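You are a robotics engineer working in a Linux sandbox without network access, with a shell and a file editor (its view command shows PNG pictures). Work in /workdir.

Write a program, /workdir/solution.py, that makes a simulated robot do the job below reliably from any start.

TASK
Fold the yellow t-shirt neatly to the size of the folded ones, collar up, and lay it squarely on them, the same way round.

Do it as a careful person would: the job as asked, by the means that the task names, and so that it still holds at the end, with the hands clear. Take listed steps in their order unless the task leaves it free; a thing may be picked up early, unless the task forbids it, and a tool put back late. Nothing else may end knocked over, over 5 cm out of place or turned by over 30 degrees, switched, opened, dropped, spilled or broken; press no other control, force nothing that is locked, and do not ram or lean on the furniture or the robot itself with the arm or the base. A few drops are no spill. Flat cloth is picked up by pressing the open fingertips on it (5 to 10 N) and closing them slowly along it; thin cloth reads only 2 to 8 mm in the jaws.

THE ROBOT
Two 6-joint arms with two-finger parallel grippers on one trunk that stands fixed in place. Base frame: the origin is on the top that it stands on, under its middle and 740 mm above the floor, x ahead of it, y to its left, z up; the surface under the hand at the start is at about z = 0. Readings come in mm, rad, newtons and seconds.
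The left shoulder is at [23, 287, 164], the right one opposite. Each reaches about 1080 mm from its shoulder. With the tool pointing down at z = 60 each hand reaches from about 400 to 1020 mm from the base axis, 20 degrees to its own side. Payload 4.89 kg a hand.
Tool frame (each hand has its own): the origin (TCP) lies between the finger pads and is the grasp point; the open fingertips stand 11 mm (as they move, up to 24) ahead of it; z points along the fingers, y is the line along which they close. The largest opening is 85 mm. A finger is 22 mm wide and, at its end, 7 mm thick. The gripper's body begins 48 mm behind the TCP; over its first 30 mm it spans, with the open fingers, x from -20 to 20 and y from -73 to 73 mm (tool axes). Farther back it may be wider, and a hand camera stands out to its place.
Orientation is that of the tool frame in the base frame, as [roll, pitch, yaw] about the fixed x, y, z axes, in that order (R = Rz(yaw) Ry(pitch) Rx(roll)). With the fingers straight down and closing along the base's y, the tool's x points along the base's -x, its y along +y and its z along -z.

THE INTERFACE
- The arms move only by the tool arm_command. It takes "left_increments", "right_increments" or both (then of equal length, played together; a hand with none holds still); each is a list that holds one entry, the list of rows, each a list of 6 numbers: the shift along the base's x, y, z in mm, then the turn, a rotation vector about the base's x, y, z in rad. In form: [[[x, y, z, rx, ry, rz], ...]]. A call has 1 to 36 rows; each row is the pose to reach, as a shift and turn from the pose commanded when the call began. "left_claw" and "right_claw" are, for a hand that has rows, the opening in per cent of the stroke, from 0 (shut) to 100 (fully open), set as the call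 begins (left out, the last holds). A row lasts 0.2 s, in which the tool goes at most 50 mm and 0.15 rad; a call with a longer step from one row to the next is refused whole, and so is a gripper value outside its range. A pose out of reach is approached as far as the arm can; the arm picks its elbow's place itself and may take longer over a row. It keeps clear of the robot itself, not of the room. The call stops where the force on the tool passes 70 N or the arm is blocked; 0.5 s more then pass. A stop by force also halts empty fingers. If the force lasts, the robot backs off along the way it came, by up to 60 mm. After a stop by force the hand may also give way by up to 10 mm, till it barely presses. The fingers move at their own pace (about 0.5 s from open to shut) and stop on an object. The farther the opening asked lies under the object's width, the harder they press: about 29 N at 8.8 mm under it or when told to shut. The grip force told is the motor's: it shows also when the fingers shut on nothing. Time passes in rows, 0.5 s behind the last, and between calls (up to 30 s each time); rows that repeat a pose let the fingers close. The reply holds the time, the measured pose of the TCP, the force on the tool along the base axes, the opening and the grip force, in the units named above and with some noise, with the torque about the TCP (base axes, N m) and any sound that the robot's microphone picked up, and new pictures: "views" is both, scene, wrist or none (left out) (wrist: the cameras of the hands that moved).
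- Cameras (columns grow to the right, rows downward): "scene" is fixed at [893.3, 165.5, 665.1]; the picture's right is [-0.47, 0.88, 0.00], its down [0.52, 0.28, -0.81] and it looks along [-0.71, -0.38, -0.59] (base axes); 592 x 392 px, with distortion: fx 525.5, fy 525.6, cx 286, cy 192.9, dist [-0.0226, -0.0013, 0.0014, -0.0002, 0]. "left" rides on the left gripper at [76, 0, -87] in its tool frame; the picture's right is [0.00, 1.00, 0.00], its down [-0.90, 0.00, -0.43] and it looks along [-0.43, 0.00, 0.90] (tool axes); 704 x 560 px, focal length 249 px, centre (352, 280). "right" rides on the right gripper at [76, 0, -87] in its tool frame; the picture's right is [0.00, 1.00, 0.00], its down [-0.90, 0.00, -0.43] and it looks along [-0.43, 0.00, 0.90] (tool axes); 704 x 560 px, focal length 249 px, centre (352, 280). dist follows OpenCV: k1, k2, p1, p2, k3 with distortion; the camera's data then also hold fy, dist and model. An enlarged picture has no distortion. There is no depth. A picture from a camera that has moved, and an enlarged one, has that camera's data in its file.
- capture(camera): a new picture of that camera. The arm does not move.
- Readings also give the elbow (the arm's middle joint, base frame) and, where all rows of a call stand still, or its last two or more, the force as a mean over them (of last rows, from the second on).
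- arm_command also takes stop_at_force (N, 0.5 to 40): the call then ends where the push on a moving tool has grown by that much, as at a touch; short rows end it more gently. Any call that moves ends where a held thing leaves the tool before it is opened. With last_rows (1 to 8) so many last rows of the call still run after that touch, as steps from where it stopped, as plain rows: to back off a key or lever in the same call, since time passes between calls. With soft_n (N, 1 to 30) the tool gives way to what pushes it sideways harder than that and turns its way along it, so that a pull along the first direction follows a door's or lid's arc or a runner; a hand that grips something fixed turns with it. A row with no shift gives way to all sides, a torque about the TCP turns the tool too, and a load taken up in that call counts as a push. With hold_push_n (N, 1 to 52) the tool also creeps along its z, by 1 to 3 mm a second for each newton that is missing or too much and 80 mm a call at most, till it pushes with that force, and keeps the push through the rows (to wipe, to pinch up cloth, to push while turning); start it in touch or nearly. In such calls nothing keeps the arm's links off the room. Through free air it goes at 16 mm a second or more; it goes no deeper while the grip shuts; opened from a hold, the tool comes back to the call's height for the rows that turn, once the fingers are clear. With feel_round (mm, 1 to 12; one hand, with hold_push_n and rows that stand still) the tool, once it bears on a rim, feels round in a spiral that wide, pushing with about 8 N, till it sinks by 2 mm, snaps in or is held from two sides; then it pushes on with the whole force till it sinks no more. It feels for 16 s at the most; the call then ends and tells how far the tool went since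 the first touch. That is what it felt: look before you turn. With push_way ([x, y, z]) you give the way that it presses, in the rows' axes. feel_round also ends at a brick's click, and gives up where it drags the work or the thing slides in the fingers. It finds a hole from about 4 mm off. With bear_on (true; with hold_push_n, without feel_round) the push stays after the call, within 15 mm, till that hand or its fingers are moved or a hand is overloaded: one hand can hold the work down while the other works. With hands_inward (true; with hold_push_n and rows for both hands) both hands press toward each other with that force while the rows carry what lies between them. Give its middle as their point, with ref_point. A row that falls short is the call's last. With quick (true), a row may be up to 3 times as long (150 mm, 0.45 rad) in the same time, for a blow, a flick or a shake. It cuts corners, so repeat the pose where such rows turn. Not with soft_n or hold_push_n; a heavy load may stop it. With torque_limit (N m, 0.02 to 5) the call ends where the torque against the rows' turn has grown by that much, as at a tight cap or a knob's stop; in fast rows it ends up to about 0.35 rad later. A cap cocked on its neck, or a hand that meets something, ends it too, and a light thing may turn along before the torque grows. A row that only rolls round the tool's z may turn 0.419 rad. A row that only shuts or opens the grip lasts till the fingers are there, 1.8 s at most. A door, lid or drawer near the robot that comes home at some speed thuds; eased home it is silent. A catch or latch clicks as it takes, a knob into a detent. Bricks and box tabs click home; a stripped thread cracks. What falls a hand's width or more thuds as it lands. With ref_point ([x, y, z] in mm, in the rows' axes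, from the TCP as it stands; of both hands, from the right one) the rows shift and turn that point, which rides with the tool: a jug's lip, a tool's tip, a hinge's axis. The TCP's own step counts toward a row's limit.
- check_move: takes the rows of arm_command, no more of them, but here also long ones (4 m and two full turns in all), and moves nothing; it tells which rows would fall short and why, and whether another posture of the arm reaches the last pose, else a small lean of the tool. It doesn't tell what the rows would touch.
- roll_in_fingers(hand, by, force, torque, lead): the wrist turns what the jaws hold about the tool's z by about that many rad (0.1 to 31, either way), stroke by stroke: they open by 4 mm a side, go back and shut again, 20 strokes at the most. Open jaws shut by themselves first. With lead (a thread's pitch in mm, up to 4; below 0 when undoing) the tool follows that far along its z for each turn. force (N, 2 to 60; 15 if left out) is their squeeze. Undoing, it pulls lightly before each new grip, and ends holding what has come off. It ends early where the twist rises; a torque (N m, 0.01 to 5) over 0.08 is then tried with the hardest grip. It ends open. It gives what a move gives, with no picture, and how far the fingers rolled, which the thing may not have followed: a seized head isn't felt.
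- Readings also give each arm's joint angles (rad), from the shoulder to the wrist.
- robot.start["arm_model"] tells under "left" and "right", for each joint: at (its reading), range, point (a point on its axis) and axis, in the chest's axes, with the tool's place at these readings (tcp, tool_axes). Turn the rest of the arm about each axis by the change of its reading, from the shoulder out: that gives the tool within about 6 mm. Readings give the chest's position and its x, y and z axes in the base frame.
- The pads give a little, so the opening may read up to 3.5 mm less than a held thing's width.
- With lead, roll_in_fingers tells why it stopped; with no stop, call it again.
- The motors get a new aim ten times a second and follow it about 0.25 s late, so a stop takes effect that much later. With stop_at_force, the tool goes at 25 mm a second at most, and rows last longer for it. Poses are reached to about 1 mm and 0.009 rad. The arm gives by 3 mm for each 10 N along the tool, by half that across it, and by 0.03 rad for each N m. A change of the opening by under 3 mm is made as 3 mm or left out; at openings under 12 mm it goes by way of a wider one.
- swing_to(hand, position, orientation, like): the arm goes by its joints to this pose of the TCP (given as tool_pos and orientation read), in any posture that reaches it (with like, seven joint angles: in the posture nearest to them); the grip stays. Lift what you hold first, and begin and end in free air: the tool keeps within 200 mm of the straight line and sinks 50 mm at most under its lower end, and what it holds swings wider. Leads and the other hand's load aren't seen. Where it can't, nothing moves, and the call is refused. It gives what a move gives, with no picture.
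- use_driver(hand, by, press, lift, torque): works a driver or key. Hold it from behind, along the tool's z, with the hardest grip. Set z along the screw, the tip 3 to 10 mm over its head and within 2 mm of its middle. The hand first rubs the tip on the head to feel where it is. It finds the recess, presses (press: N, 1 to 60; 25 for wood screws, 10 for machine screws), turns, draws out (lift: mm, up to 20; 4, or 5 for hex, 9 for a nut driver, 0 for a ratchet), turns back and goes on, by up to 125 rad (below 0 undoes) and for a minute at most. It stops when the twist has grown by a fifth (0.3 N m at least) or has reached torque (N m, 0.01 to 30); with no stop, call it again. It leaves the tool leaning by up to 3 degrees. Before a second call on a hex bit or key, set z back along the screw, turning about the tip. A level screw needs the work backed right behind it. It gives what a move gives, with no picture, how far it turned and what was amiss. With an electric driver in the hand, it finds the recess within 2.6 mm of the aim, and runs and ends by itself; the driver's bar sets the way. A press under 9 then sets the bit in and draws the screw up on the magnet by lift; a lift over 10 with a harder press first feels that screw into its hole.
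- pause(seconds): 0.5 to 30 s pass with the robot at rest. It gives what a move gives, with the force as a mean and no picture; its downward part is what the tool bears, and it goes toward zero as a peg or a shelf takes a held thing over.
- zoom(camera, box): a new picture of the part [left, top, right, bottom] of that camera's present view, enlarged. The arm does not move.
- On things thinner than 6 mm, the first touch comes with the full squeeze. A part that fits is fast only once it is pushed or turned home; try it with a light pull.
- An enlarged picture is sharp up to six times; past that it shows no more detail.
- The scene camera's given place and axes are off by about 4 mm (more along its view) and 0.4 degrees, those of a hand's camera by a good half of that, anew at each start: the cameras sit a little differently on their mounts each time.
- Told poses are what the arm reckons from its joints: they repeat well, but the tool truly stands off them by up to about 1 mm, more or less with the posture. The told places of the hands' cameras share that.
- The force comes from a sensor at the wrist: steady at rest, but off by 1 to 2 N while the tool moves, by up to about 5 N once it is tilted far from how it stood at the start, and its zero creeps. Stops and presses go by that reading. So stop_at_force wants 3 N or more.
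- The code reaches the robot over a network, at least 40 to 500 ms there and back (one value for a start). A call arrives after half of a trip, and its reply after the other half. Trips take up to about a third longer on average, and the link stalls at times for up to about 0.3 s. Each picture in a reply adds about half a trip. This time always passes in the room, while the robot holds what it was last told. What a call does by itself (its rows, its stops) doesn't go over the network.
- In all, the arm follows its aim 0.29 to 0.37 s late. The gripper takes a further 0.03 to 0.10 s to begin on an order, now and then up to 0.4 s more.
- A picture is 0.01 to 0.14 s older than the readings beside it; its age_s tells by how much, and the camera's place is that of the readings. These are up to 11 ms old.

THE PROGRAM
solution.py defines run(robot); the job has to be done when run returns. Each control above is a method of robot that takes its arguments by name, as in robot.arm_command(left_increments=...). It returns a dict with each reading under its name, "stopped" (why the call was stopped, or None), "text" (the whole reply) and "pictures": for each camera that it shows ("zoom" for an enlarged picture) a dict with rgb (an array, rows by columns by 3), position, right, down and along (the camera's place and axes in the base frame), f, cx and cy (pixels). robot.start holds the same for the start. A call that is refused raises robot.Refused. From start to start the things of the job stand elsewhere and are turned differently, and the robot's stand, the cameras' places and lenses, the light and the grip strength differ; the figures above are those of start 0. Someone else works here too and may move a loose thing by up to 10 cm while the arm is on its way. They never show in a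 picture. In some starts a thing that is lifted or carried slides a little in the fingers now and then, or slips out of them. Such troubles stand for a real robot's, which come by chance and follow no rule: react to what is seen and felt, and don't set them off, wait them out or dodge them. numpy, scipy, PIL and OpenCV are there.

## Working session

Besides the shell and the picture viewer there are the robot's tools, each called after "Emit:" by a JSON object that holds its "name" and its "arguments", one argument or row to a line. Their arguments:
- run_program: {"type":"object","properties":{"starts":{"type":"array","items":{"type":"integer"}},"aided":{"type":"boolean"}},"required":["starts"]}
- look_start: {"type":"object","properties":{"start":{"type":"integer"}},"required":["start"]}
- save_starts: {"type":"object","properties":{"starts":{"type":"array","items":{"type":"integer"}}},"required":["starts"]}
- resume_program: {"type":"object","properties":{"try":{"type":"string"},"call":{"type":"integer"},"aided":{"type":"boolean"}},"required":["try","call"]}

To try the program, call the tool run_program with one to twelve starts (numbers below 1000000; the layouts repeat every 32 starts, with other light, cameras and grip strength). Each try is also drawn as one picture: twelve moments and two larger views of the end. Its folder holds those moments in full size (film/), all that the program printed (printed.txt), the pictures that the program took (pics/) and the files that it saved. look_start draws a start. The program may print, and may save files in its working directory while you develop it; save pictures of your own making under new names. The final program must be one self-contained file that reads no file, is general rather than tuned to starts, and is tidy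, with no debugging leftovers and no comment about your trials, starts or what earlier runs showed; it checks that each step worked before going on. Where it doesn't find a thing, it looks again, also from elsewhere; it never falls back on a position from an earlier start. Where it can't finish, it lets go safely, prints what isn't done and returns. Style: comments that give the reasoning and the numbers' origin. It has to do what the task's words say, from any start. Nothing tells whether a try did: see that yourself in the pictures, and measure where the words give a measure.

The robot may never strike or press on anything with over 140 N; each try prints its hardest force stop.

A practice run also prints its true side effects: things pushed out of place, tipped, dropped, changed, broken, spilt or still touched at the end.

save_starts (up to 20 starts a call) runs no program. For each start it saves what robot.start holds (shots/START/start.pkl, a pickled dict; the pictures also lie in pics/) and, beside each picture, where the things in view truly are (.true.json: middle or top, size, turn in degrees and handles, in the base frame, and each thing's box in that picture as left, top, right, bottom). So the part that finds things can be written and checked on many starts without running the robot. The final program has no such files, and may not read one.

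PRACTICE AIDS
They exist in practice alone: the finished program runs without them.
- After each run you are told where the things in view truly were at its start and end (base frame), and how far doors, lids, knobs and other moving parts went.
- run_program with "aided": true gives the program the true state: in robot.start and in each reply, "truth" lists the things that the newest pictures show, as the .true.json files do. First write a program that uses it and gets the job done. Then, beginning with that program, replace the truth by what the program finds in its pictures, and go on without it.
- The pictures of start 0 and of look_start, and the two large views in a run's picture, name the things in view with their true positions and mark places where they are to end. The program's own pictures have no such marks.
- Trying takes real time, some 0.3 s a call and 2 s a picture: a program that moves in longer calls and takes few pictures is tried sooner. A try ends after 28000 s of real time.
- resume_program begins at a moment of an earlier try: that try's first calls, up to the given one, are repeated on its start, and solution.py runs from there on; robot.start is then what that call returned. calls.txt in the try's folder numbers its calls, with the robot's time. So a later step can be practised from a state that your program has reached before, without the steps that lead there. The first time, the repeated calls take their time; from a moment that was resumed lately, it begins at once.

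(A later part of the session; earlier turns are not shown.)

```bash
cd /workdir; cat src/p0_head.py src/p1_arm.py
```

```text
"""Fold the yellow t-shirt and lay it on the pile of folded ones."""
import copy
import heapq
import itertools

import cv2
import numpy as np
from scipy import ndimage
from scipy.spatial.transform import Rotation, Slerp

HANDS = ("left", "right")
UP = np.array([0.0, 0.0, 1.0])


class Trouble(Exception):
    """A step did not work; the shirt has to be put down and looked at afresh."""


def other_than(hand):
    return HANDS[1 - HANDS.index(hand)]


def unit(v):
    v = np.asarray(v, float)
    return v / max(np.linalg.norm(v), 1e-9)


def heading(v):
    return np.arctan2(v[1], v[0])


def direction(angle):
    return np.array([np.cos(angle), np.sin(angle)])


def across(v):
    """The plane vector turned a quarter turn to the left."""
    return np.array([-v[1], v[0]])


def wrap(angle, period=2 * np.pi):
    return (angle + period / 2) % period - period / 2


def cheapest(trials, patience=25):
    """Each trial yields ever more exact costs, the last with a result, or else gives up. Only the
    one that looks cheapest so far is worked on, since exact costs take long to find."""
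    queue = [(-np.inf, number, None) for number in range(len(trials))]
    while queue and patience:
        _, number, result = heapq.heappop(queue)
        if result is not None:
            return result
        cost, result = next(trials[number], (None, None))
        if cost is None:
            patience -= 1
        elif cost < np.inf:
            heapq.heappush(queue, (cost, number, result))
    return None


def at(xy, z):
    return np.array([xy[0], xy[1], z], float)


# ---------------------------------------------------------------- the arms

# Shut fingertips stand 24 mm ahead of the TCP. Every place in this program is that of the
# fingertips, so that the tool can lean without moving the cloth that it holds.
TIP = 24.0
FINGERS_DOWN = np.diag([-1.0, 1.0, -1.0])
# Link lengths and sideways offsets in mm, read off arm_model.
UPPER_ARM, FOREARM, WRIST_LINK, TOOL_LINK = 425.0, 392.0, 100.0, 242.0
SHOULDER_OFFSET, ELBOW_OFFSET, WRIST_OFFSET = 138.0, 7.0, 134.0
# The robot's own mast as balls (x, y, z, radius): foot, bracket, and the pole that leans back.
MAST = np.array([[0, 0, 20, 55], [58, 0, 105, 35], [0, 0, 105, 42], [-60, 0, 105, 42]]
                + [[-0.215 * (z - 110), 0, z, 34] for z in range(150, 800, 45)], float)
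CLEARANCE = 12.0  # kept between a link and anything else, on top of the rounded-up radii
LEAST_GAP = 5.0  # what will do in a tight spot
OWN_MARGIN = 28.0  # the robot itself stops a hand so far short of its own shoulder
LEANS = np.array([[0.0, 0.0]] + [np.radians(size) * direction(turn)
                                 for size in (8, 16, 24, 32, 40, 50, 62)
                                 for turn in np.arange(12) * np.pi / 6])


def tool_axes(yaw, leans):
    """Tool frames for fingers down, turned by yaw and then leant by level rotation vectors."""
    leans = np.atleast_2d(leans)
    lean = Rotation.from_rotvec(np.c_[leans, np.zeros(len(leans))])
    return (lean * Rotation.from_rotvec(yaw * UP)).as_matrix() @ FINGERS_DOWN


class Arm:
    """The links of one arm as a chain of balls, for any number of tool poses at once."""

    # Link, the places of its balls along it, and their radius (housings rounded up).
    LINKS = (("base", (0, 0.5), 70), ("shoulder", (0, 0.5, 1), 63),
             ("upper", (0.15, 0.3, 0.45, 0.6, 0.75, 0.9), 52), ("elbow", (0, 0.5, 1), 62),
             ("fore", (0.15, 0.3, 0.45, 0.6, 0.75, 0.9), 46), ("wrist1", (0, 0.5, 1), 46),
             ("wrist2", (0, 0.5), 46), ("tool", (0, 0.33, 0.67, 1), 44),
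             ("camera", (1,), 28), ("jaws", (0, 1), 30), ("fingers", (0, 1), 20))
    NAMES = np.array([name for name, places, _ in LINKS for _ in places])
    RADII = np.array([radius for _, places, radius in LINKS for _ in places], float)
    ROOT = np.isin(NAMES, ("base", "shoulder", "upper"))
    HAND = np.isin(NAMES, ("tool", "camera", "jaws", "fingers"))
    # The robot keeps the other arm farther from the large links than from the small ones.
    GUARDED = RADII + np.select([HAND, NAMES == "wrist2", np.isin(NAMES, ("fore", "wrist1"))], [-2, 1, 13], 26)

    def __init__(self, hand, start):
        self.mirror = 1.0 if hand == "right" else -1.0
        self.base = np.array(start["arm_model"][hand]["point"][0]) + start["chest position"]

    def balls(self, tip, axes, yaw=None):
        """Ball centres for each pose, and how far (mm) the pose is inside the arm's range.
        The yaw, where it is given, tells which way round the last joint got there."""
        z = axes[:, :, 2]
        tcp = tip - TIP * z
        wrist3 = tcp - TOOL_LINK * z
        out = wrist3 - self.base
        radius = np.hypot(out[:, 0], out[:, 1])
        swing = np.arctan2(out[:, 1], out[:, 0]) - self.mirror * np.arcsin(
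            WRIST_OFFSET / np.maximum(radius, WRIST_OFFSET))
        ahead = np.stack([np.cos(swing), np.sin(swing), 0 * swing], 1)
        inward = self.mirror * np.cross(UP, ahead)
        link = self.mirror * np.cross(z, inward)
        link /= np.maximum(np.linalg.norm(link, axis=1, keepdims=True), 1e-6)
        wrist2 = wrist3 - WRIST_LINK * link
        wrist1 = wrist2 - (WRIST_OFFSET - ELBOW_OFFSET) * inward
        far, high = ((wrist1 - self.base) * ahead).sum(1), wrist1[:, 2] - self.base[2]
        span = np.maximum(np.hypot(far, high), 1.0)
        rise = np.arctan2(high, far) + np.arccos(np.clip(
            (UPPER_ARM ** 2 + span ** 2 - FOREARM ** 2) / (2 * UPPER_ARM * span), -1, 1))
        elbow = self.base + UPPER_ARM * (np.cos(rise)[:, None] * ahead + np.sin(rise)[:, None] * UP)
        base = np.broadcast_to(self.base, tcp.shape)
        jaw, finger = 42 * axes[:, :, 1], 14 * axes[:, :, 1]
        ends = {"base": (base - 130 * UP, base), "shoulder": (base, base + 150 * inward),
                "upper": (base + SHOULDER_OFFSET * inward, elbow + SHOULDER_OFFSET * inward),
                "elbow": (elbow + 150 * inward, elbow), "fore": (elbow, wrist1),
                "wrist1": (wrist1 - 15 * inward, wrist2), "wrist2": (wrist2 - 15 * link, wrist3),
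                "tool": (wrist3 - 15 * z, tcp - 100 * z),
                "camera": (tcp, tcp + 76 * axes[:, :, 0] - 92 * z),
                "jaws": (tcp - 55 * z - jaw, tcp - 55 * z + jaw),
                "fingers": (tcp - finger, tcp + finger)}
        centres = np.stack([ends[name][0] + place * (ends[name][1] - ends[name][0])
                            for name, places, _ in self.LINKS for place in places], 1)
        # The last joint turns 175 degrees either way from where the camera faces the wrist.
        twist = np.arctan2((axes[:, :, 1] * link).sum(1), -(axes[:, :, 0] * link).sum(1))
        if yaw is not None:
            twist = swing - yaw + wrap(twist - swing + yaw)
        room = np.min([UPPER_ARM + FOREARM + LEAST_GAP - 1 - span, span - 130, radius - WRIST_OFFSET - 25,
                       300 * (np.radians(170) - np.abs(twist))], 0)
        return centres, room

    def clearance(self, tip, axes, yaw, walls, others):
        """Least gap (mm) of each pose to the walls, the table, the mast, itself and the other arm."""
        centres, room = self.balls(tip, axes, yaw)
        moving = centres[:, self.NAMES != "base"]
        radii = self.RADII[self.NAMES != "base", None]
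        gaps = [room, (moving[:, :, :2] - radii - walls[0]).min((1, 2)),
                (walls[1] - radii - moving[:, :, :2]).min((1, 2))]
        raised = ~np.isin(self.NAMES, ("base", "fingers"))
        gaps.append((centres[:, raised, 2] - self.RADII[raised]).min(1))
        gaps.append(ball_gap(centres, self.RADII, MAST[None, :, :3], MAST[:, 3]))
        if others is not None:
            gaps.append(ball_gap(centres, self.GUARDED, others, self.GUARDED))
        for outer, inner, keep in ((self.HAND | (self.NAMES == "wrist2"), self.ROOT, OWN_MARGIN),
                                   (self.HAND, self.NAMES == "fore", 0)):
            gaps.append(ball_gap(centres[:, outer], self.RADII[outer],
                                 centres[:, inner], self.RADII[inner]) - keep)
        return np.min(gaps, 0)


def ball_gap(a, radii_a, b, radii_b):
    """Least gap between two sets of balls, for each pose."""
    squares = (a * a).sum(2)[:, :, None] + (b * b).sum(2)[:, None] - 2 * a @ b.transpose(0, 2, 1)
    return (np.sqrt(np.maximum(squares, 0)) - radii_a[:, None] - radii_b).min((1, 2))


class Pose:
    """Where the fingertips are to be. Unless a lean is given, the planner picks the one nearest to
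    the wish that clears the room; "level" keeps both fingertips at one height, as a pinch needs."""

    def __init__(self, tip, yaw, lean=None, wish=(0.0, 0.0)):
        self.tip, self.yaw, self.lean = np.asarray(tip, float), float(yaw), lean
        self.wish = np.asarray(wish, float)

    def leans(self):
        if self.lean is None:
            return np.r_[[self.wish], LEANS]
        if isinstance(self.lean, str):
            return self.wish + np.radians(np.arange(-40, 41, 4))[:, None] * across(direction(self.yaw))
        return np.atleast_2d(self.lean)

    def leaning(self, lean):
        """The pose with its lean settled. The corner of a leaning fingertip stands lower."""
        lift = 9 * np.sin(np.linalg.norm(lean)) if isinstance(self.lean, str) else 0
        return Pose(self.tip + lift * UP, self.yaw, lean, self.wish)

    def axes(self):
        return tool_axes(self.yaw, self.lean)[0]


def parked(hand):
    """Ahead of the hand's own shoulder, high enough to be out of the other hand's way."""
    return Pose((450, 340 if hand == "left" else -340, 330), 0)


def between(a, b, k, together):
    """The poses a share k of the way from a to b. Hands that carry something together swing
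    round each other as they turn."""
    tips = {hand: a[hand].tip + k * (b[hand].tip - a[hand].tip) for hand in a}
    if together and len(a) == 2:
        turn = (b["left"].yaw - a["left"].yaw) * UP
        first, last = (ends["left"].tip - ends["right"].tip for ends in (a, b))
        half = (Rotation.from_rotvec(k * turn).apply((1 - k) * first)
                + Rotation.from_rotvec((k - 1) * turn).apply(k * last)) / 2
        middle = (tips["left"] + tips["right"]) / 2
        tips = {"left": middle + half, "right": middle - half}
    return {hand: Pose(tips[hand], a[hand].yaw + k * (b[hand].yaw - a[hand].yaw),
                       wish=a[hand].wish + k * (b[hand].wish - a[hand].wish)) for hand in a}


def resampled(way, counts, ramp=1):
    """Tips, tool frames and yaws along a way, with each leg cut into so many even steps. The pace
    rises and falls over `ramp` steps."""
    steps = np.convolve(np.pad(np.arange(sum(counts) + 1), ramp - 1, "edge"), np.ones(ramp) / ramp, "valid")
    marks = np.interp(steps, np.r_[0, np.cumsum(counts)], range(len(way)))
    values = np.array([np.r_[pose.tip, pose.yaw] for pose in way])
    values = np.stack([np.interp(marks, range(len(way)), column) for column in values.T], 1)
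    turns = Slerp(range(len(way)), Rotation.from_matrix([pose.axes() for pose in way]))
    return values[:, :3], turns(marks).as_matrix(), values[:, 3]


def legs(way):
    """The shift and the turn from each pose of a way to the next."""
    frames = Rotation.from_matrix([pose.axes() for pose in way])
    return (np.linalg.norm(np.diff([pose.tip for pose in way], axis=0), axis=1),
            (frames[1:] * frames[:-1].inv()).magnitude())


def rows_through(tips, axes):
    """The rows of a call that leads from the first of these poses through the others."""
    tcps = tips - TIP * axes[:, :, 2]
    return np.c_[tcps[1:] - tcps[0], Rotation.from_matrix(axes[1:] @ axes[0].T).as_rotvec()]


def crossed(ways):
    """Whether the left hand ever gets more than 25 degrees round to the right of the right one."""
    return len(ways) == 2 and any(unit(a.tip - b.tip)[1] < -0.42
                                  for a, b in zip(ways["left"], ways["right"]))


class Plan:
    """Ways with their leans chosen and points put between, and the least gap (mm) along them."""

    def __init__(self, ways, given, gap):
        self.ways, self.given, self.gap = ways, given, gap
        strain = max(np.linalg.norm(p.lean - p.wish) for way in ways.values() for p in way[1:])
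        self.cost = strain + 0.1 * max(CLEARANCE + 4 - gap, 0)

    def part(self, first, last=None):
        """The stretch that leads to the given points number `first` to `last`, counted from 0."""
        begin, end = self.given[first], self.given[-1 if last is None else last + 1]
        return {hand: way[begin + 1:end + 1] for hand, way in self.ways.items()}

    def points(self, first, last):
        """The given points alone."""
        return {hand: [way[i] for i in self.given[first + 1:last + 2]] for hand, way in self.ways.items()}


class Planner:
    """Chooses the tool's lean along a way so that no link meets a wall or the other arm."""

    def __init__(self, start, walls):
        self.arms = {hand: Arm(hand, start) for hand in HANDS}
        self.walls, self.known = walls, {}

    def balls(self, hand, pose):
        return self.arms[hand].balls(pose.tip[None], pose.axes()[None])[0]

    def gaps(self, hand, pose, others=None):
        leans = pose.leans()
        tips = np.tile(pose.tip, (len(leans), 1))
        return self.arms[hand].clearance(tips, tool_axes(pose.yaw, leans), pose.yaw, self.walls, others)

    def _lean_along(self, hand, poses, others):
        """Dynamic programming over the way: little lean, changing slowly, always clear."""
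        total, last, back, gaps = None, None, [], []
        for pose, balls in zip(poses, others):
            leans = pose.leans()
            gaps.append(self.gaps(hand, pose, balls))
            cost = np.linalg.norm(leans - pose.wish, axis=1)
            cost += 0.3 * np.maximum(CLEARANCE + 6 - gaps[-1], 0)
            if total is None:
                total = cost
            else:
                step = total + 8 * (((leans - pose.wish)[:, None] - last) ** 2).sum(2)
                back.append(step.argmin(1))
                total = cost + step.min(1)
            last = leans - pose.wish
        picks = [int(total.argmin())]
        for table in reversed(back):
            picks.insert(0, int(table[picks[0]]))
        chosen = [p.leaning(p.leans()[i]) for p, i in zip(poses, picks)]
        return chosen, [g[i] for g, i in zip(gaps, picks)]

    def _postures(self, hand, pose):
        """The easiest postures for a pose rounded to 16 mm and 15 degrees: costs and balls."""
        cell, turn = np.round(pose.tip / 16), round(pose.yaw / (np.pi / 12)) % 12
        key = (hand, *cell, turn, pose.lean is None)
            leans = Pose(pose.tip, turn * np.pi / 12, pose.lean).leans()
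            axes = np.concatenate([tool_axes(t * np.pi / 12, leans) for t in (turn, turn + 12)])
            tips = np.tile(16 * cell, (len(axes), 1))
            gaps = self.arms[hand].clearance(tips, axes, None, self.walls, None)
            costs = np.tile(np.linalg.norm(leans, axis=1), 2) + 0.05 * np.maximum(20 - gaps, 0)
            best = np.argsort(costs)[:24]
            self.known[key] = costs[best], self.arms[hand].balls(tips[best], axes[best])[0]

    def awkwardness(self, options, limit):
        """A quick guess at the cost of the best of these two-handed ways, about the lean in rad
        that it needs, for sifting many places. Anything past the limit counts as the limit."""
        for ways in options:
            worst = 0.0
            for left, right in zip(ways["left"][::-1], ways["right"][::-1]):
                costs, balls = self._postures("right", right)
                least = limit
                for cost, own in zip(*self._postures("left", left)):
                    if max(cost, costs[0], worst) >= least:
                        break
                    gaps = ball_gap(balls, Arm.GUARDED, own[None], Arm.GUARDED)
                    least = min(least, (np.maximum(cost, costs) + 0.05 * np.maximum(20 - gaps, 0)).min())
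                worst = max(worst, least)
                if worst >= limit:
                    break
            limit = worst
        return limit

    def best_plan(self, options, together=()):
        """The easiest of these ways, with each gripper either way round; None if none is clear.
        The hands begin at the first poses, and one that has no way stays parked."""
        tries = []
        for ways in options:
            turned = {hand: self._either_way(hand, way) for hand, way in ways.items()}
            for picks in itertools.product(*turned.values()):
                tries.append((sum(guess for guess, _ in picks), dict(zip(ways, (w for _, w in picks)))))
        best = None
        for _, ways in sorted(tries, key=lambda entry: entry[0])[:6]:
            plan = self.plan({h: ways[h][:1] + ways[h] if h in ways else [parked(h).leaning(np.zeros(2))]
                              for h in HANDS}, together)
            if plan.gap >= LEAST_GAP and (best is None or plan.cost < best.cost):
                best = plan
            if best and best.cost < 0.45:
                break
        return best

    def _either_way(self, hand, way):
        """The way with the gripper turned by each half turn that its last joint allows."""
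        middle, found = (-0.5 if hand == "left" else 0.5), []
        for turn in np.pi * np.arange(-3, 4):
            twist = max(abs(p.yaw + turn - middle) for p in way)
            if twist < 3.3:
                poses = [Pose(p.tip, p.yaw + turn, p.lean, p.wish) for p in way]
                gap = min(self.gaps(hand, p).max() for p in poses)
                if gap >= LEAST_GAP:
                    found.append((twist + 0.1 * max(20 - gap, 0), poses))
        return found

    def plan(self, ways, together=(), fineness=1):
        """ways: for each hand a list of poses, all of one length, or one pose for a hand at rest.
        together: the numbers of the points to which both hands carry something."""
        moving = [hand for hand in ways if len(ways[hand]) > 1]
        dense, given = {hand: [ways[hand][0]] for hand in moving}, [0]
        for i in range(len(ways[moving[0]]) - 1):
            a, b = ({hand: ways[hand][i + step] for hand in moving} for step in (0, 1))
            # Steps short enough not to jump an obstacle, or the gap in the last joint's range.
            count = int(np.ceil(max(max(fineness * np.linalg.norm(b[h].tip - a[h].tip) / 95,
                                        fineness * abs(b[h].yaw - a[h].yaw) / 0.36, 1) for h in moving)))
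            for poses in [between(a, b, k / count, i in together) for k in range(1, count)] + [b]:
                for hand in moving:
                    dense[hand].append(poses[hand])
            given.append(given[-1] + count)
        resting = {hand: self.balls(hand, ways[hand][0]) for hand in ways if hand not in moving}
        plan = self._settle(dense, given, resting, moving)
        if len(moving) > 1 and plan.gap < CLEARANCE:
            plan = min(plan, self._settle(dense, given, resting, moving[::-1]), key=lambda p: p.cost)
        if fineness == 1 and -12 < plan.gap < LEAST_GAP + 3:
            plan = min(plan, self.plan(ways, together, 2.5), key=lambda p: p.cost)
        return plan

    def _settle(self, dense, given, resting, order):
        """With two hands on the move, each gives way to the other in turn."""
        balls = {hand: [resting.get(hand)] * (given[-1] + 1) for hand in HANDS}
        chosen, gaps = dict.fromkeys(dense), {}
        for turn, hand in enumerate(order * len(order)):
            chosen[hand], gaps[hand] = self._lean_along(hand, dense[hand], balls[other_than(hand)])
            balls[hand] = [self.balls(hand, pose) for pose in chosen[hand]]
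            if turn == 1 and min(min(g) for g in gaps.values()) >= CLEARANCE + 6:
                break
        # The verdict takes in the poses halfway between, where a quick change of lean may cut a corner.
        tracks = {hand: resampled(way, [2] * given[-1]) for hand, way in chosen.items()}
        balls = {**resting, **{hand: self.arms[hand].balls(*track)[0] for hand, track in tracks.items()}}
        gaps = np.min([self.arms[hand].clearance(*track, self.walls, balls[other_than(hand)])
                       for hand, track in tracks.items()], 0)
        # A way may begin in a tight spot, as long as it gets no tighter and soon leaves it.
        gaps[1:5] += max(CLEARANCE - gaps[0], 0)
        return Plan(chosen, given, gaps[1:].min())


class Hands:
    """Moves the arms along planned ways and keeps the newest readings."""

    def __init__(self, robot, walls):
        self.robot, self.reply = robot, robot.start
        self.planner = Planner(robot.start, walls)

    def pose(self, hand):
        axes = Rotation.from_euler("xyz", self.reply[hand + "_orientation"]).as_matrix()
        z = axes[:, 2]
        pivot = np.cross(-UP, z)
        lean = unit(pivot) * np.arctan2(np.linalg.norm(pivot), -z[2])
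        y = Rotation.from_rotvec(-lean).apply(axes[:, 1])
        # The first and the last joint tell how many whole turns belong to the yaw.
        joints = self.reply[hand + "_joint angles"]
        rough = self.planner.arms[hand].mirror * (joints[0] - joints[-1])
        yaw = rough + wrap(heading(y) - np.pi / 2 - rough)
        return Pose(self.reply[hand + "_tool_pos"] + TIP * z, yaw, lean[:2], lean[:2])

    def holds(self, hand):
        """Shut on nothing the jaws read 0.0 mm, on cloth 0.8 to 9 mm."""
        return 0.3 < self.reply[hand + "_opening"] < 16

    def plan(self, ways):
        return self.planner.plan({h: [self.pose(h)] + list(ways.get(h, [])) for h in HANDS})

    def command(self, rows, opening=None, **options):
        for hand in rows:
            options[hand + "_increments"] = [np.asarray(rows[hand]).tolist()]
            if opening is not None:
                options[hand + "_claw"] = min(opening / 0.85, 100.0)
        try:
            self.reply = self.robot.arm_command(**options)
        except self.robot.Refused as why:
            # A call may be broken off halfway, so the arms' places have to be read again.
            self.reply = self.robot.pause(seconds=0.5)
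            return str(why)
        return self.reply["stopped"]

    def move(self, ways, step=48.0, ramp=1, opening=None, **options):
        """Follow the ways at `step` mm a row. Returns why the robot stopped short, or None."""
        plan = self.plan(ways)
        if plan.gap < 0:
            plan = self.plan({hand: [Pose(p.tip, p.yaw, None, p.wish) for p in way]
                              for hand, way in ways.items()})
        if plan.gap < 0:
            raise Trouble("the arms have no room for a move")
        counts = 1
        for way in plan.ways.values():
            shifts, turns = legs(way)
            counts = np.max(np.broadcast_arrays(counts, shifts / step, turns / 0.14,
                                                (shifts + TIP * turns) / 49), 0)
        tracks = {hand: resampled(way, np.ceil(counts).astype(int), ramp) for hand, way in plan.ways.items()}
        for first in range(0, int(np.ceil(counts).sum()) + ramp - 1, 36):
            rows, ends = {}, {}
            for hand, track in tracks.items():
                tips, axes, _ = (values[first:first + 37] for values in track)
                rows[hand], ends[hand] = rows_through(tips, axes), tips[-1]
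            stopped = self.command(rows, opening, **options)
            if stopped or any(np.linalg.norm(self.pose(hand).tip - tip) > 20 for hand, tip in ends.items()):
                return stopped or "an arm fell short"
        return None

    def swing(self, ways):
        """Go through poses in one quick row each, for a move whose timing matters."""
        ways = {hand: [self.pose(hand)] + way for hand, way in ways.items()}
        counts = np.ceil(np.max([legs(way)[1] for way in ways.values()], 0) / 0.44 + 1e-6).astype(int)
        return self.command({hand: rows_through(*resampled(way, counts)[:2]) for hand, way in ways.items()},
                            quick=True)

    def travel(self, goals):
        """Take both empty hands up from the table and to poses: at once if there is room, or else
        one after the other by way of their own sides."""
        now = {hand: self.pose(hand) for hand in HANDS}
        if all(np.linalg.norm(now[hand].tip - goals[hand].tip) < 5 for hand in HANDS):
            return
        routes = []
        for rise in (110, 50):
            ups = {hand: Pose(at(p.tip, max(p.tip[2], min(p.tip[2] + rise, 200))), p.yaw)
                   for hand, p in now.items()}
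            outs = {hand: Pose((max(p.tip[0], 340), *p.tip[1:]), p.yaw) for hand, p in ups.items()}
            routes.append({hand: [ups[hand], goals[hand]] for hand in HANDS})
            routes.append({hand: [ups[hand], outs[hand], goals[hand]] for hand in HANDS})
            for first, second in (HANDS, HANDS[::-1]):
                leave = {hand: [outs[hand], Pose(parked(hand).tip, now[hand].yaw)] for hand in HANDS}
                routes.append({first: [ups[first], *leave[first], *[parked(first)] * 2, goals[first]],
                               second: [ups[second]] * 3 + leave[second] + [goals[second]]})
        best = None
        for ways in routes:
            plan = self.plan(ways)
            if best is None or (plan.gap < LEAST_GAP, plan.cost) < (best.gap < LEAST_GAP, best.cost):
                best = plan
            if best.gap >= CLEARANCE and best.cost < 1:
                break
        stopped = self.move(best.part(0), opening=40)
        if stopped:
            raise Trouble(f"a move went wrong: {stopped}")

    def stay(self, hands, rows=1, opening=None, **options):
        return self.command({hand: np.zeros((rows, 6)) for hand in hands}, opening, **options)
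```

```bash
cd /workdir; sed -n 288,418p src/p4_job.py
```

```text
        tips = shape.tips()
        heights = self.eyes.heights(shape) if shape.area < HEAPED else np.zeros(len(shape.points))
        high = [heights[np.linalg.norm(shape.points - tip, axis=1) < 65].mean() for tip in tips]
        pairs = sorted(itertools.combinations(range(len(tips)), 2), key=lambda pair: (
            6 * (high[pair[0]] + high[pair[1]]) - np.linalg.norm(tips[pair[0]] - tips[pair[1]])))
        note("tips", tips=tips, high=np.array(high), pair=pairs[0])
        towards_pile = np.pi / 2 * np.sign(self.room.pile.centre[1])
        outline = np.array([[-205, 0], [205, 0], [205, 80], [110, 320], [-110, 320], [-205, 80]])
        choices = [(0.6 * abs(wrap(frame.angle - towards_pile)), frame)
                   for frame in self.room.places(outline, TURNS, overlap=10)]
        for pair in pairs[:4]:
            ends = tips[list(pair)]
            # The bulk of the shirt is to trail, so that the side that was up stays up.
            if across(ends[0] - ends[1]) @ (shape.centre - ends[0]) > 0:
                ends = ends[::-1]
            spots = [end + 15 * unit(shape.centre - end) for end in ends]
            # The fingers close along the line between the ends, unless something is in the way.
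            options = []
            for twists in itertools.product(np.radians([0, -35, 35, -70, 70]), repeat=2):
                grips = [Grip(xy, heading(ends[0] - ends[1]), 30, PILE_TOP * (self.room.pile.distance(xy) < 5), twist=twist)
                         for xy, twist in zip(spots, twists)]
                cost = self.planner.awkwardness(sharing([grip.approach()[2:] for grip in grips]), AWKWARD)
                if cost < AWKWARD:
                    options.append((cost + np.abs(twists).sum(), grips))
            span = max(420, np.linalg.norm(ends[0] - ends[1]) + 10)
            for _, grips in sorted(options, key=lambda option: option[0])[:4]:
                if self.lay_out(grips, choices, 0, span, 345, 10):
                    return True
        return False

    def lay_by_one(self, shape, points):
        """Hanging from a single point of its edge, a shirt that is still folded falls open. The
        first of these points that a hand can reach is taken."""
        goal = self.goals[0][1]
        for point, twist in itertools.product(points, np.radians([90, 0, 45, -45])):
            spot, inward = shape.nearest(point)
            floor = PILE_TOP * (self.room.pile.distance(spot + 12 * inward) < 5)
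            grip = Grip(spot + 12 * inward, heading(inward) + twist, 30, floor)
            places = [at(grip.xy, floor + 220)] + [at(goal.place((0, station.v)), station.z)
                                                   for station in laying(goal, 0, 0, LENGTH + 20, 20)]
            plan = self.planner.best_plan(sharing([grip.approach() + [Pose(p, grip.yaw) for p in places]]))
            if plan and self.pinch(plan, 26, thick=floor > 0):
                self.carry_on(plan.part(3), step=40)
                self.let_go(list(plan.ways))
                self.spot = goal.place((0, LENGTH / 2))
                return
        raise Trouble("the shirt lies out of the arms' reach")

    def lay_by_shoulders(self, shape, frame, turn_over):
        """Hanging from its shoulders the shirt straightens out. It goes to a place for folding, or
        else is turned toward one as far as the arms can. Returns its new frame, or None."""
        grips, v = [], np.interp(SHOULDER, *HALF_PATTERN[:7].T)
        # The face that leads on the way down ends underneath, so swapped hands turn the shirt over.
        for side in (-1, 1) if turn_over else (1, -1):
            spot, inward = shape.nearest(frame.place((side * SHOULDER, v)))
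            grips.append(Grip(spot + 13 * inward, heading(across(inward))))
        move = v, 2 * SHOULDER + 10, LENGTH - v - 25, 30
        laid = self.lay_out(grips, self.goals, *move, for_folding=True)
        if laid:
            return laid
        now, wanted = frame_of(grips).angle, self.goals[0][1].angle
        angles = [a for a in TURNS if turn_over or abs(wrap(a - wanted)) < abs(wrap(now - wanted))]
        outline = np.clip(PATTERN, (-180, 0), (180, 330))
        return self.lay_out(grips, [(abs(wrap(place.angle - wanted)), place)
                                    for place in self.room.places(outline, angles, overlap=10)], *move)

    def lay_by_hem(self, shape, frame):
        """Hanging upside down, the shirt unrolls a collar or shoulder that was tucked under it."""
        local, grips = frame.local(shape.outline), []
        for side in (-1, 1):
            corner = local[(local @ (side, 1)).argmax()]
            if np.linalg.norm(corner - (side * 150, LENGTH - 20)) > 90:
                return None
            grips.append(Grip(frame.place(corner - (side * 17, 14)), frame.angle + np.pi / 2))
        choices = [(cost, Frame(goal.place((0, LENGTH)), goal.angle + np.pi)) for cost, goal in self.goals]
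        return self.lay_out(grips, choices, 14, 290, LENGTH - 30, 30)

    def spread(self):
        """Work on the shirt until it lies flat and face down. Returns its silhouette and frame."""
        laid = None  # the frame, if it has just been laid from its shoulders
        stuck = False  # whether it has just been laid from its ends, which should have opened it
        for _ in range(12):
            shape = self.find_shirt()
            fit = fit_shirt(shape)
            frame, misfit = on_neck(shape, fit.frame)
            note("spread", score=fit.score, area=shape.area, misfit=misfit, print=shape.print_area, at=frame.origin, angle=np.degrees(frame.angle))
            face_up, neck_out = shape.print_area > 100, misfit < CLEAN_NECK
            if shape.area > HEAPED:
                if neck_out and not face_up and lies_flat(shape, frame):
                    if self.fold_cost(on_axis(shape, frame)) < np.inf:
                        return shape, frame
                if laid and not neck_out and self.lay_by_hem(shape, laid):
                    laid = None
                    continue
                # If hanging from the shoulders left much of it hidden, a flap was caught in a pinch.
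                if (neck_out and (not laid or shape.area > 112000)) or (misfit < 7 and not laid and not face_up):
                    laid = self.lay_by_shoulders(shape, frame if neck_out else fit.frame, face_up)
                    if laid:
                        stuck = False
                        continue
            stuck = not (stuck and shape.area < 0.75 * HEAPED) and self.lay_by_ends(shape)
            if not stuck:
                tips = sorted(shape.tips(), key=lambda tip: -np.linalg.norm(tip - shape.centre))
                self.lay_by_one(shape, [*frame.place([(51, 0), (-51, 0)])] * int(neck_out) + tips)
            laid = None
        raise Trouble("the shirt does not come to lie flat")

    # ---- folding

    def side_track(self, frame, side, uv, height=15):
        """The pinch gathers cloth and the bend uses some, which brings the fold 7 mm farther in."""
        fold = self.room.pile.width / 2 - np.interp(uv[1], (127, 407), SIDE_INSETS[side])
        return folding(Grip(frame.place(uv), frame.angle + np.pi / 2, 8),
                       frame.place((side * 2 * (fold + 7) - uv[0], uv[1])), height, 15)

    def side_plan(self, frame, side, spots, height):
        """Both spots at once if the arms can; else with a sleeve taken nearer its seam, or singly."""
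        tight = [(min(u, 165), v) for u, v in spots]
        for chosen in (spots, tight, spots[:1], tight[:1]):
            if len(chosen) == 1 or np.linalg.norm(np.subtract(*chosen)) > 120:
                plan = self.planner.best_plan(sharing([self.side_track(frame, side, (side * u, v), height)
                                                       for u, v in chosen]))
                if plan:
                    return plan
        return None

    def fold_sides(self, shape, frame):
        """Fold each side over onto the back, by its sleeve and its hem corner, until nothing of
        it sticks out. Returns the silhouette and frame of the strip."""
        frame, half = on_axis(shape, frame), self.room.pile.width / 2
        for side, height in ((1, 15), (-1, 22)):
```

```bash
cd /workdir; cat src/p2_see.py src/p3_room.py
```

```text
# ---------------------------------------------------------------- seeing

CELL = 2.0  # mm for each pixel of a top view
CORNER = np.array([-120.0, -900.0])  # the top view covers all of the table that a hand can reach
GRID = CORNER + CELL * np.stack(np.meshgrid(np.arange(460), np.arange(900), indexing="ij"), -1)


def project(picture, points):
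    """Pixels of points in the base frame; NaN for those that the camera cannot show."""
    rays = np.asarray(points, float) - picture["position"]
    depth = rays @ picture["along"]
    depth = np.where(depth > 1, depth, np.nan)
    x, y = rays @ picture["right"] / depth, rays @ picture["down"] / depth
    if picture.get("dist") is not None:
        k1, k2, p1, p2, k3 = picture["dist"]
        r2 = np.where(x * x + y * y < 1.5, x * x + y * y, np.nan)
        gain = 1 + r2 * (k1 + r2 * (k2 + r2 * k3))
        x, y = (x * gain + 2 * p1 * x * y + p2 * (r2 + 2 * x * x),
                y * gain + 2 * p2 * x * y + p1 * (r2 + 2 * y * y))
    return np.stack([picture["cx"] + picture["f"] * x,
                     picture["cy"] + picture.get("fy", picture["f"]) * y], -1)


def top_view(picture, height, rows=None, box=...):
    """The picture's first rows as seen straight from above, true to scale at this height, and
    where that view is valid."""
    pixels = project(picture, np.insert(GRID[box], 2, height, axis=-1))
    pixels = np.nan_to_num(pixels, nan=-9.0).astype(np.float32)
    rgb = cv2.GaussianBlur(np.asarray(picture["rgb"], np.float32)[:rows], (0, 0), 0.7)
    seen = (pixels >= 0).all(-1) & (pixels <= np.array(rgb.shape[1::-1]) - 1).all(-1)
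    return cv2.remap(rgb, pixels[..., 0], pixels[..., 1], cv2.INTER_LINEAR), seen


def sample(image, points):
    cells = (np.asarray(points, float) - CORNER) / CELL
    flat = ndimage.map_coordinates(image, cells.reshape(-1, 2).T, order=1, mode="nearest")
    return flat.reshape(cells.shape[:-1])


def largest(mask):
    labels, count = ndimage.label(ndimage.binary_opening(mask))
    if not count:
        return np.zeros_like(mask)
    return ndimage.binary_fill_holes(labels == np.bincount(labels[labels > 0]).argmax())


def yellow(rgb):
    """The shirt has under half as much blue as green, table tops 0.6 and more even in the shade.
    Brown wood is told apart by its red."""
    red, green, blue = np.moveaxis(rgb, -1, 0)
    return (blue < 0.57 * green - 2) & (green > 15) & (red < 1.45 * green) & (red > 0.85 * green)


def teal(rgb):
    """The folded shirt on top has hardly any red; the robot's blue caps have 0.6 of their green."""
    red, green, blue = np.moveaxis(rgb, -1, 0)
    return (red < 0.45 * green) & (green > 0.65 * blue) & (green > 10)


def printed(rgb):
    """The red and the blue of the print, which is on the shirt's front only."""
    red, green, blue = np.moveaxis(rgb, -1, 0)
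    return (red > 1.8 * green + 5) | (blue > 1.3 * red + 5)


def relief(pictures, mask):
    """The cloth's height at each cell of a mask: that at which two pictures of it, taken from
    different places, show the same grain."""
    box = ndimage.find_objects(mask.astype(int))[0]
    weight = ndimage.binary_erosion(mask)[box].astype(np.float32)

    def blur(image, size):
        return (cv2.GaussianBlur(image * weight, (0, 0), size)
                / np.maximum(cv2.GaussianBlur(weight, (0, 0), size), 1e-3))

    levels, likeness = np.arange(0, 80, 4.0), []
    for level in levels:
        lights = [np.log(top_view(picture, level, box=box)[0].sum(-1) + 5) for picture in pictures]
        a, b = (light - blur(light, 2.5) for light in lights)
        likeness.append(blur(a * b, 4) / np.sqrt(blur(a * a, 4) * blur(b * b, 4) + 1e-12))
    return levels[np.argmax(likeness, 0)][mask[box]]


def find_rim(views, axis, sign, beyond):
    """Where the table ends along an axis, or None: the nearest straight line farther out than
    `beyond` along which the pale top turns dark."""
    dark = looked = 0
    for rgb, seen in views:
        light = rgb.sum(-1)
        pale = seen & (rgb.min(-1) > 0.55 * rgb.max(-1))
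        inner = ndimage.binary_erosion(pale, iterations=2)
        valid = ndimage.binary_erosion(seen, iterations=3)
        valid &= np.roll(inner, 5 * sign, axis) & np.roll(inner, 9 * sign, axis)
        valid &= ~ndimage.binary_dilation(seen & (rgb.min(-1) < 0.3 * rgb.max(-1)), iterations=2)
        darkest = ndimage.minimum_filter1d(light, 3, axis)
        dark += (valid & (darkest < 0.72 * np.roll(light, 5 * sign, axis))).sum(1 - axis)
        looked += valid.sum(1 - axis)
    places = CORNER[axis] + CELL * np.arange(len(dark))
    found = places[(dark > 0.7 * looked) & (dark * CELL > 80) & (sign * places > beyond)]
    return sign * (sign * found).min() if len(found) else None


class Frame:
    """A place and direction on the table: v runs along `down`, u across it."""

    def __init__(self, origin, angle):
        self.origin, self.angle = np.asarray(origin, float), float(angle)
        self.down = direction(angle)
        self.side = across(self.down)

    def place(self, uv):
        return self.origin + np.asarray(uv, float) @ np.array([self.side, self.down])

    def local(self, xy):
        return (np.asarray(xy, float) - self.origin) @ np.array([self.side, self.down]).T


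class Shape:
    """A silhouette on the table."""

    def __init__(self, mask, rgb=None):
        self.mask = mask
        if rgb is not None:
            self.print_area = (printed(rgb) & (ndimage.distance_transform_edt(mask) > 3)).sum() * CELL ** 2
            self.bare_area = (teal(rgb) & (ndimage.distance_transform_edt(~mask) < 30)).sum() * CELL ** 2
        self.area = mask.sum() * CELL ** 2
        self.points = GRID[mask]
        self.centre = self.points.mean(0)
        contours, _ = cv2.findContours(mask.astype(np.uint8), cv2.RETR_EXTERNAL, cv2.CHAIN_APPROX_NONE)
        self.outline = CORNER + CELL * max(contours, key=len)[:, 0, ::-1]
        inside, outside = ndimage.distance_transform_edt(mask), ndimage.distance_transform_edt(~mask)
        self.depth = ndimage.gaussian_filter(CELL * np.where(mask, inside - 0.5, 0.5 - outside), 0.8)

    def hull(self):
        """The silhouette with its bays filled, such as the one that the print makes at a fold."""
        corners = cv2.convexHull(np.argwhere(self.mask)[:, ::-1])
        return Shape(cv2.fillConvexPoly(np.zeros(self.mask.shape, np.uint8), corners, 1) > 0)

    def outward(self, points):
        """The outline's outward normal at or near these points."""
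        slope = np.stack([sample(self.depth, points - step) - sample(self.depth, points + step)
                          for step in 4 * np.eye(2)], -1)
        return slope / np.maximum(np.linalg.norm(slope, axis=-1, keepdims=True), 1e-6)

    def tips(self):
        """The points of the outline that stand farther from the middle than their neighbours."""
        reach = ndimage.gaussian_filter1d(np.linalg.norm(self.outline - self.centre, axis=1), 2, mode="wrap")
        return self.outline[reach == ndimage.maximum_filter1d(reach, 25, mode="wrap")]

    def nearest(self, point):
        """The outline's nearest point, and its inward normal averaged over a finger's width."""
        spot = self.outline[np.linalg.norm(self.outline - point, axis=1).argmin()]
        around = self.outline[np.linalg.norm(self.outline - spot, axis=1) < 15]
        return spot, -unit(self.outward(around).mean(0))

    def ends(self, frame, u=None, v=None):
        """Where the shape begins and ends on the line at this u, or at this v, in a frame."""
        local = frame.local(self.outline)
        axis, place = (0, u) if v is None else (1, v)
        hits = local[np.abs(local[:, axis] - place) < 2.5, 1 - axis]
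        if not len(hits):
            raise Trouble("the shirt does not lie where it should")
        return np.array([hits.min(), hits.max()])


# Half the outline of the shirt lying flat, in mm: u across, v down from the neck points. It runs
# from the back of the neck over the shoulder, round the sleeve and down the side to the hem.
HALF_PATTERN = np.array([[0, 15], [20, 13], [38, 7], [51, 0], [62, 9], [142, 48], [246, 124],
                         [186, 203], [152, 187], [153, 405], [0, 405]], float)
PATTERN = np.r_[HALF_PATTERN, HALF_PATTERN[-2::-1] * (-1, 1)]


def spaced(line, step):
    """Points at even steps along a line, and the normals to its right."""
    run = np.r_[0, np.cumsum(np.linalg.norm(np.diff(line, axis=0), axis=1))]
    marks = np.arange(step / 2, run[-1], step)
    points, ahead, behind = (np.stack([np.interp(marks + d, run, c) for c in line.T], 1)
                             for d in (0, 3, -3))
    along = ahead - behind
    return points, -across(along.T).T / np.linalg.norm(along, axis=1, keepdims=True)


EDGE_STEP = 7.0
EDGE, EDGE_NORMALS = spaced(PATTERN, EDGE_STEP)
# Any fold makes a straight edge too, so the straight sides and the hem count for less.
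EDGE_WEIGHTS = np.where(EDGE[:, 1] > 230, 0.5, 1.0)


class Fit:
    """The pattern laid over a silhouette, and the parts of its edge that the outline follows."""

    def __init__(self, shape, frame):
        self.shape = shape
        for tolerance in (8.0, 5.0, 4.0, 4.0):
            self.frame = frame
            points = frame.place(EDGE)
            depth, outward = sample(shape.depth, points), shape.outward(points)
            facing = (outward * (frame.place(EDGE_NORMALS) - frame.origin)).sum(1)
            self.match = np.exp(-(depth / tolerance) ** 2) * (facing > 0.85)
            # One Gauss-Newton step for shift and turn; the small diagonal holds what nothing fixes.
            centre = frame.place((0, 150))
            jacobian = np.c_[outward, (across((points - centre).T).T * outward).sum(1) / 200]
            weighted = jacobian.T * self.match
            step = np.linalg.solve(weighted @ jacobian + 0.5 * np.eye(3), weighted @ depth)
            angle = frame.angle + step[2] / 200
            frame = Frame(centre + step[:2] - 150 * direction(angle), angle)
        pattern = PATTERN.astype(np.float32)
        spots = self.frame.local(shape.points[::25])
        self.outside = shape.area * np.mean(
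            [cv2.pointPolygonTest(pattern, tuple(spot), True) < -10 for spot in spots])
        self.score = EDGE_STEP * (self.match * EDGE_WEIGHTS).sum() - self.outside / 150


def fit_shirt(shape):
    """The best place for the pattern. Each pair of edge points that face the same way votes."""
    rim = shape.outline[::3]
    rim_normals, peaks = shape.outward(rim), []
    for angle in np.radians(np.arange(0, 360, 3)):
        frame = Frame((0, 0), angle)
        i, k = np.nonzero(frame.place(EDGE_NORMALS) @ rim_normals.T > 0.96)
        cells = ((rim[k] - frame.place(EDGE[i] - (0, 150)) - shape.centre) / 5 + 50).astype(int)
        near = ((cells >= 0) & (cells < 100)).all(1)
        votes = np.bincount(cells[near] @ (100, 1), EDGE_WEIGHTS[i][near], 10000).reshape(100, 100)
        votes = cv2.GaussianBlur(votes, (0, 0), 0.8)
        cell = np.array(np.unravel_index(votes.argmax(), votes.shape))
        peaks.append((votes.max(), shape.centre + 5 * (cell - 49.5) - 150 * frame.down, angle))
    peaks.sort(key=lambda peak: -peak[0])
    return max((Fit(shape, Frame(*peak[1:])) for peak in peaks[:30]), key=lambda fit: fit.score)


def on_neck(shape, frame):
    """The frame moved so that the neckline, with its two points, lies where the pattern has it."""
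    local = frame.local(shape.outline)
    us, best = np.arange(-68, 69, 2.0), (np.inf, 0, 0)
    tops = np.array([local[np.abs(local[:, 0] - u) < 1.5, 1].min(initial=999)
                     for u in np.arange(-108, 109, 2.0)])
    for first in range(41):
        offsets = tops[first:first + len(us)] - np.interp(np.abs(us), *HALF_PATTERN[:6].T)
        slant = np.polyval(np.polyfit(us, offsets, 1), us)
        best = min(best, ((offsets - slant).std(), 2 * first - 40, offsets.mean()))
    misfit, u, v = best
    return Frame(frame.place((u, v)), frame.angle), misfit


# ---------------------------------------------------------------- the room

PILE_TOP = 42.0  # two folded shirts of 21 mm
CLEAR_ROWS = 312  # below this row a hand camera sees its own fingers
LOOK_BOX = [162, 10, 542, CLEAR_ROWS]  # from LOOK_HEIGHT it shows 650 by 700 mm of the table
LOOK_HEIGHT, LOOK_LEAN, CAMERA_BEHIND = 500.0, (0.0, 0.1), 64.0
POSTS = np.array([[0, 0, 65], [60, 420, 85], [60, -420, 85]])  # the mast's and the arms' feet


class Pile:
    """The top folded shirt. Its frame begins at the collar end and runs to the folded edge."""

    def __init__(self, shape):
        self.centre, size, angle = cv2.minAreaRect(shape.outline.astype(np.float32))
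        self.centre = np.array(self.centre)
        # The colour test loses 5 to 6 mm all round, where the edge curves into shadow.
        self.width, self.length = min(size) + 11, max(size) + 11
        angle = np.radians(angle) + np.pi / 2 * (size[1] > size[0])
        # Of the collar end only the two neck points reach the rectangle.
        v = (shape.points - self.centre) @ direction(angle)
        angle += np.pi * ((v > max(size) / 2 - 14).sum() < (v < 14 - max(size) / 2).sum())
        self.frame = Frame(self.centre - self.length / 2 * direction(angle), angle)

    def moved(self, distance):
        """The pile as it would lie so much farther along its length."""
        pile, shift = copy.copy(self), distance * self.frame.down
        pile.centre, pile.frame = self.centre + shift, Frame(self.frame.origin + shift, self.frame.angle)
        return pile

    def distance(self, points):
        local = np.abs(self.frame.local(points) - (0, self.length / 2))
        return (local - (self.width / 2, self.length / 2)).max(-1)


class Room:
    """The table's bounds (least and greatest x, y), the walls, and the pile."""

    def __init__(self, start):
        # Until a rim is seen, only the room that the robot itself takes up counts as free.
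        self.table = np.array([[-220.0, -520.0], [650.0, 520.0]])
        self.walls = self.table.copy()
        self.pile = None
        self.measure([start["pictures"][hand] for hand in HANDS])

    def measure(self, pictures, open_ends=False):
        """Find the rims. With open_ends the pictures cover both ends, so no rim means none near."""
        views = [top_view(picture, 0, CLEAR_ROWS) for picture in pictures]
        front = find_rim(views, 0, 1, 300)
        if front:
            self.table[1, 0] = front
            # The hands start as far out as 650 mm, so a nearer rim can have no wall behind it.
            self.walls[1, 0] = front if front > 650 else 2000
        views = [(rgb, seen & (GRID[..., 0] < self.table[1, 0] - 6)) for rgb, seen in views]
        for end, sign in enumerate((-1, 1)):
            side = find_rim(views, 1, sign, 480)
            if side or open_ends:
                self.table[end, 1] = self.walls[end, 1] = side or 900 * sign

    @staticmethod
    def from_posts(points):
        return (np.linalg.norm(points[:, None] - POSTS[:, :2], axis=2) - POSTS[:, 2]).min(1)

    def free(self, points):
        """How far (mm) each point is inside the free part of the table."""
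        return np.min([(points - self.table[0]).min(1), (self.table[1] - points).min(1),
                       self.from_posts(points), self.pile.distance(points) - 33], 0)

    def slides(self):
        """The distances by which the pile can be slid toward its folded edge and stay on the table."""
        pile = self.pile
        corners = pile.frame.place([(-pile.width / 2, pile.length), (pile.width / 2, pile.length)])
        ends = {distance: corners + distance * pile.frame.down for distance in (90, 120, 45)}
        return [0] + [distance for distance, end in ends.items() if self.from_posts(end).min() > 30
                      and (end > self.table[0]).all() and (end < self.table[1] + (15, 0)).all()]

    def places(self, outline, angles, overlap=0.0):
        """Frames in which an outline lies on free table, well out from the robot."""
        rim, _ = spaced(np.r_[outline, outline[:1]], 20)
        for angle in angles:
            turned = Frame((0, 0), angle).place(np.r_[rim, outline])
            x = min(self.table[1, 0] - 6 - turned[:, 0].max(), 400 - turned[:, 0].mean())
            for y in np.arange(-300, 301, 25) - turned[:, 1].mean():
                if self.free(turned + (x, y)).min() >= -overlap:
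                    yield Frame((x, y), angle)


class Eyes:
    """Takes pictures from straight above, with the other hand out of the way."""

    def __init__(self, hands, room):
        self.hands, self.room = hands, room

    def over(self, xy):
        """The pose with the camera above a place, or as near to that as the room allows."""
        tip = np.clip((xy[0] + CAMERA_BEHIND, xy[1]), self.room.walls[0] + 110, self.room.walls[1] - 110)
        return Pose((max(tip[0], 260), tip[1], LOOK_HEIGHT), 0, wish=LOOK_LEAN)

    def search(self, colour):
        """Roughly where the largest patch of a colour is, looking from several places."""
        for x, spread in ((370, 230), (300, 380), (420, 130)):
            self.hands.travel({"left": self.over((x, spread)), "right": self.over((x, -spread))})
            pictures = [self.hands.robot.capture(camera=hand)["pictures"][hand] for hand in HANDS]
            self.room.measure(pictures, open_ends=True)
            self.hands.planner.known.clear()
            views = [top_view(picture, 25, CLEAR_ROWS) for picture in pictures]
            mask = max((largest(colour(rgb) & seen & self._on_table()) for rgb, seen in views), key=np.sum)
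            if mask.sum() * CELL ** 2 > 8000:
                return GRID[mask].mean(0)
        raise Trouble("a shirt is nowhere to be seen")

    def _on_table(self):
        return ((GRID > self.room.table[0]) & (GRID < self.room.table[1] + 30)).all(-1)

    def _picture(self, hand, xy):
        other = other_than(hand)
        self.hands.travel({hand: self.over(xy), other: parked(other)})
        return self.hands.robot.zoom(camera=hand, box=LOOK_BOX)["pictures"]["zoom"]

    def heights(self, shape):
        """The heights of a shape's points. One camera takes both views, so its errors cancel."""
        hand = "left" if shape.centre[1] > 0 else "right"
        return relief([self._picture(hand, shape.centre + (0, y)) for y in (-80, 80)], shape.mask)

    def look(self, centre, colour, height):
        """The whole silhouette of the thing of this colour, expected near centre."""
        for _ in range(4):
            if centre is None:
                centre = self.search(colour)
            rgb, seen = top_view(self._picture("left" if centre[1] > 0 else "right", centre), height)
            mask = largest(colour(rgb) & seen & self._on_table())
            if mask.sum() * CELL ** 2 < 8000:
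                centre = None
                continue
            shape = Shape(mask, rgb)
            cut_off = (ndimage.binary_dilation(mask, iterations=2) & ~seen).any()
            # Seen aslant, a raised edge would seem to lie farther out than it does.
            if not cut_off and np.linalg.norm(shape.centre - centre) < 110:
                return shape
            centre = (shape.outline.min(0) + shape.outline.max(0)) / 2
        raise Trouble("a shirt cannot be seen whole")
```

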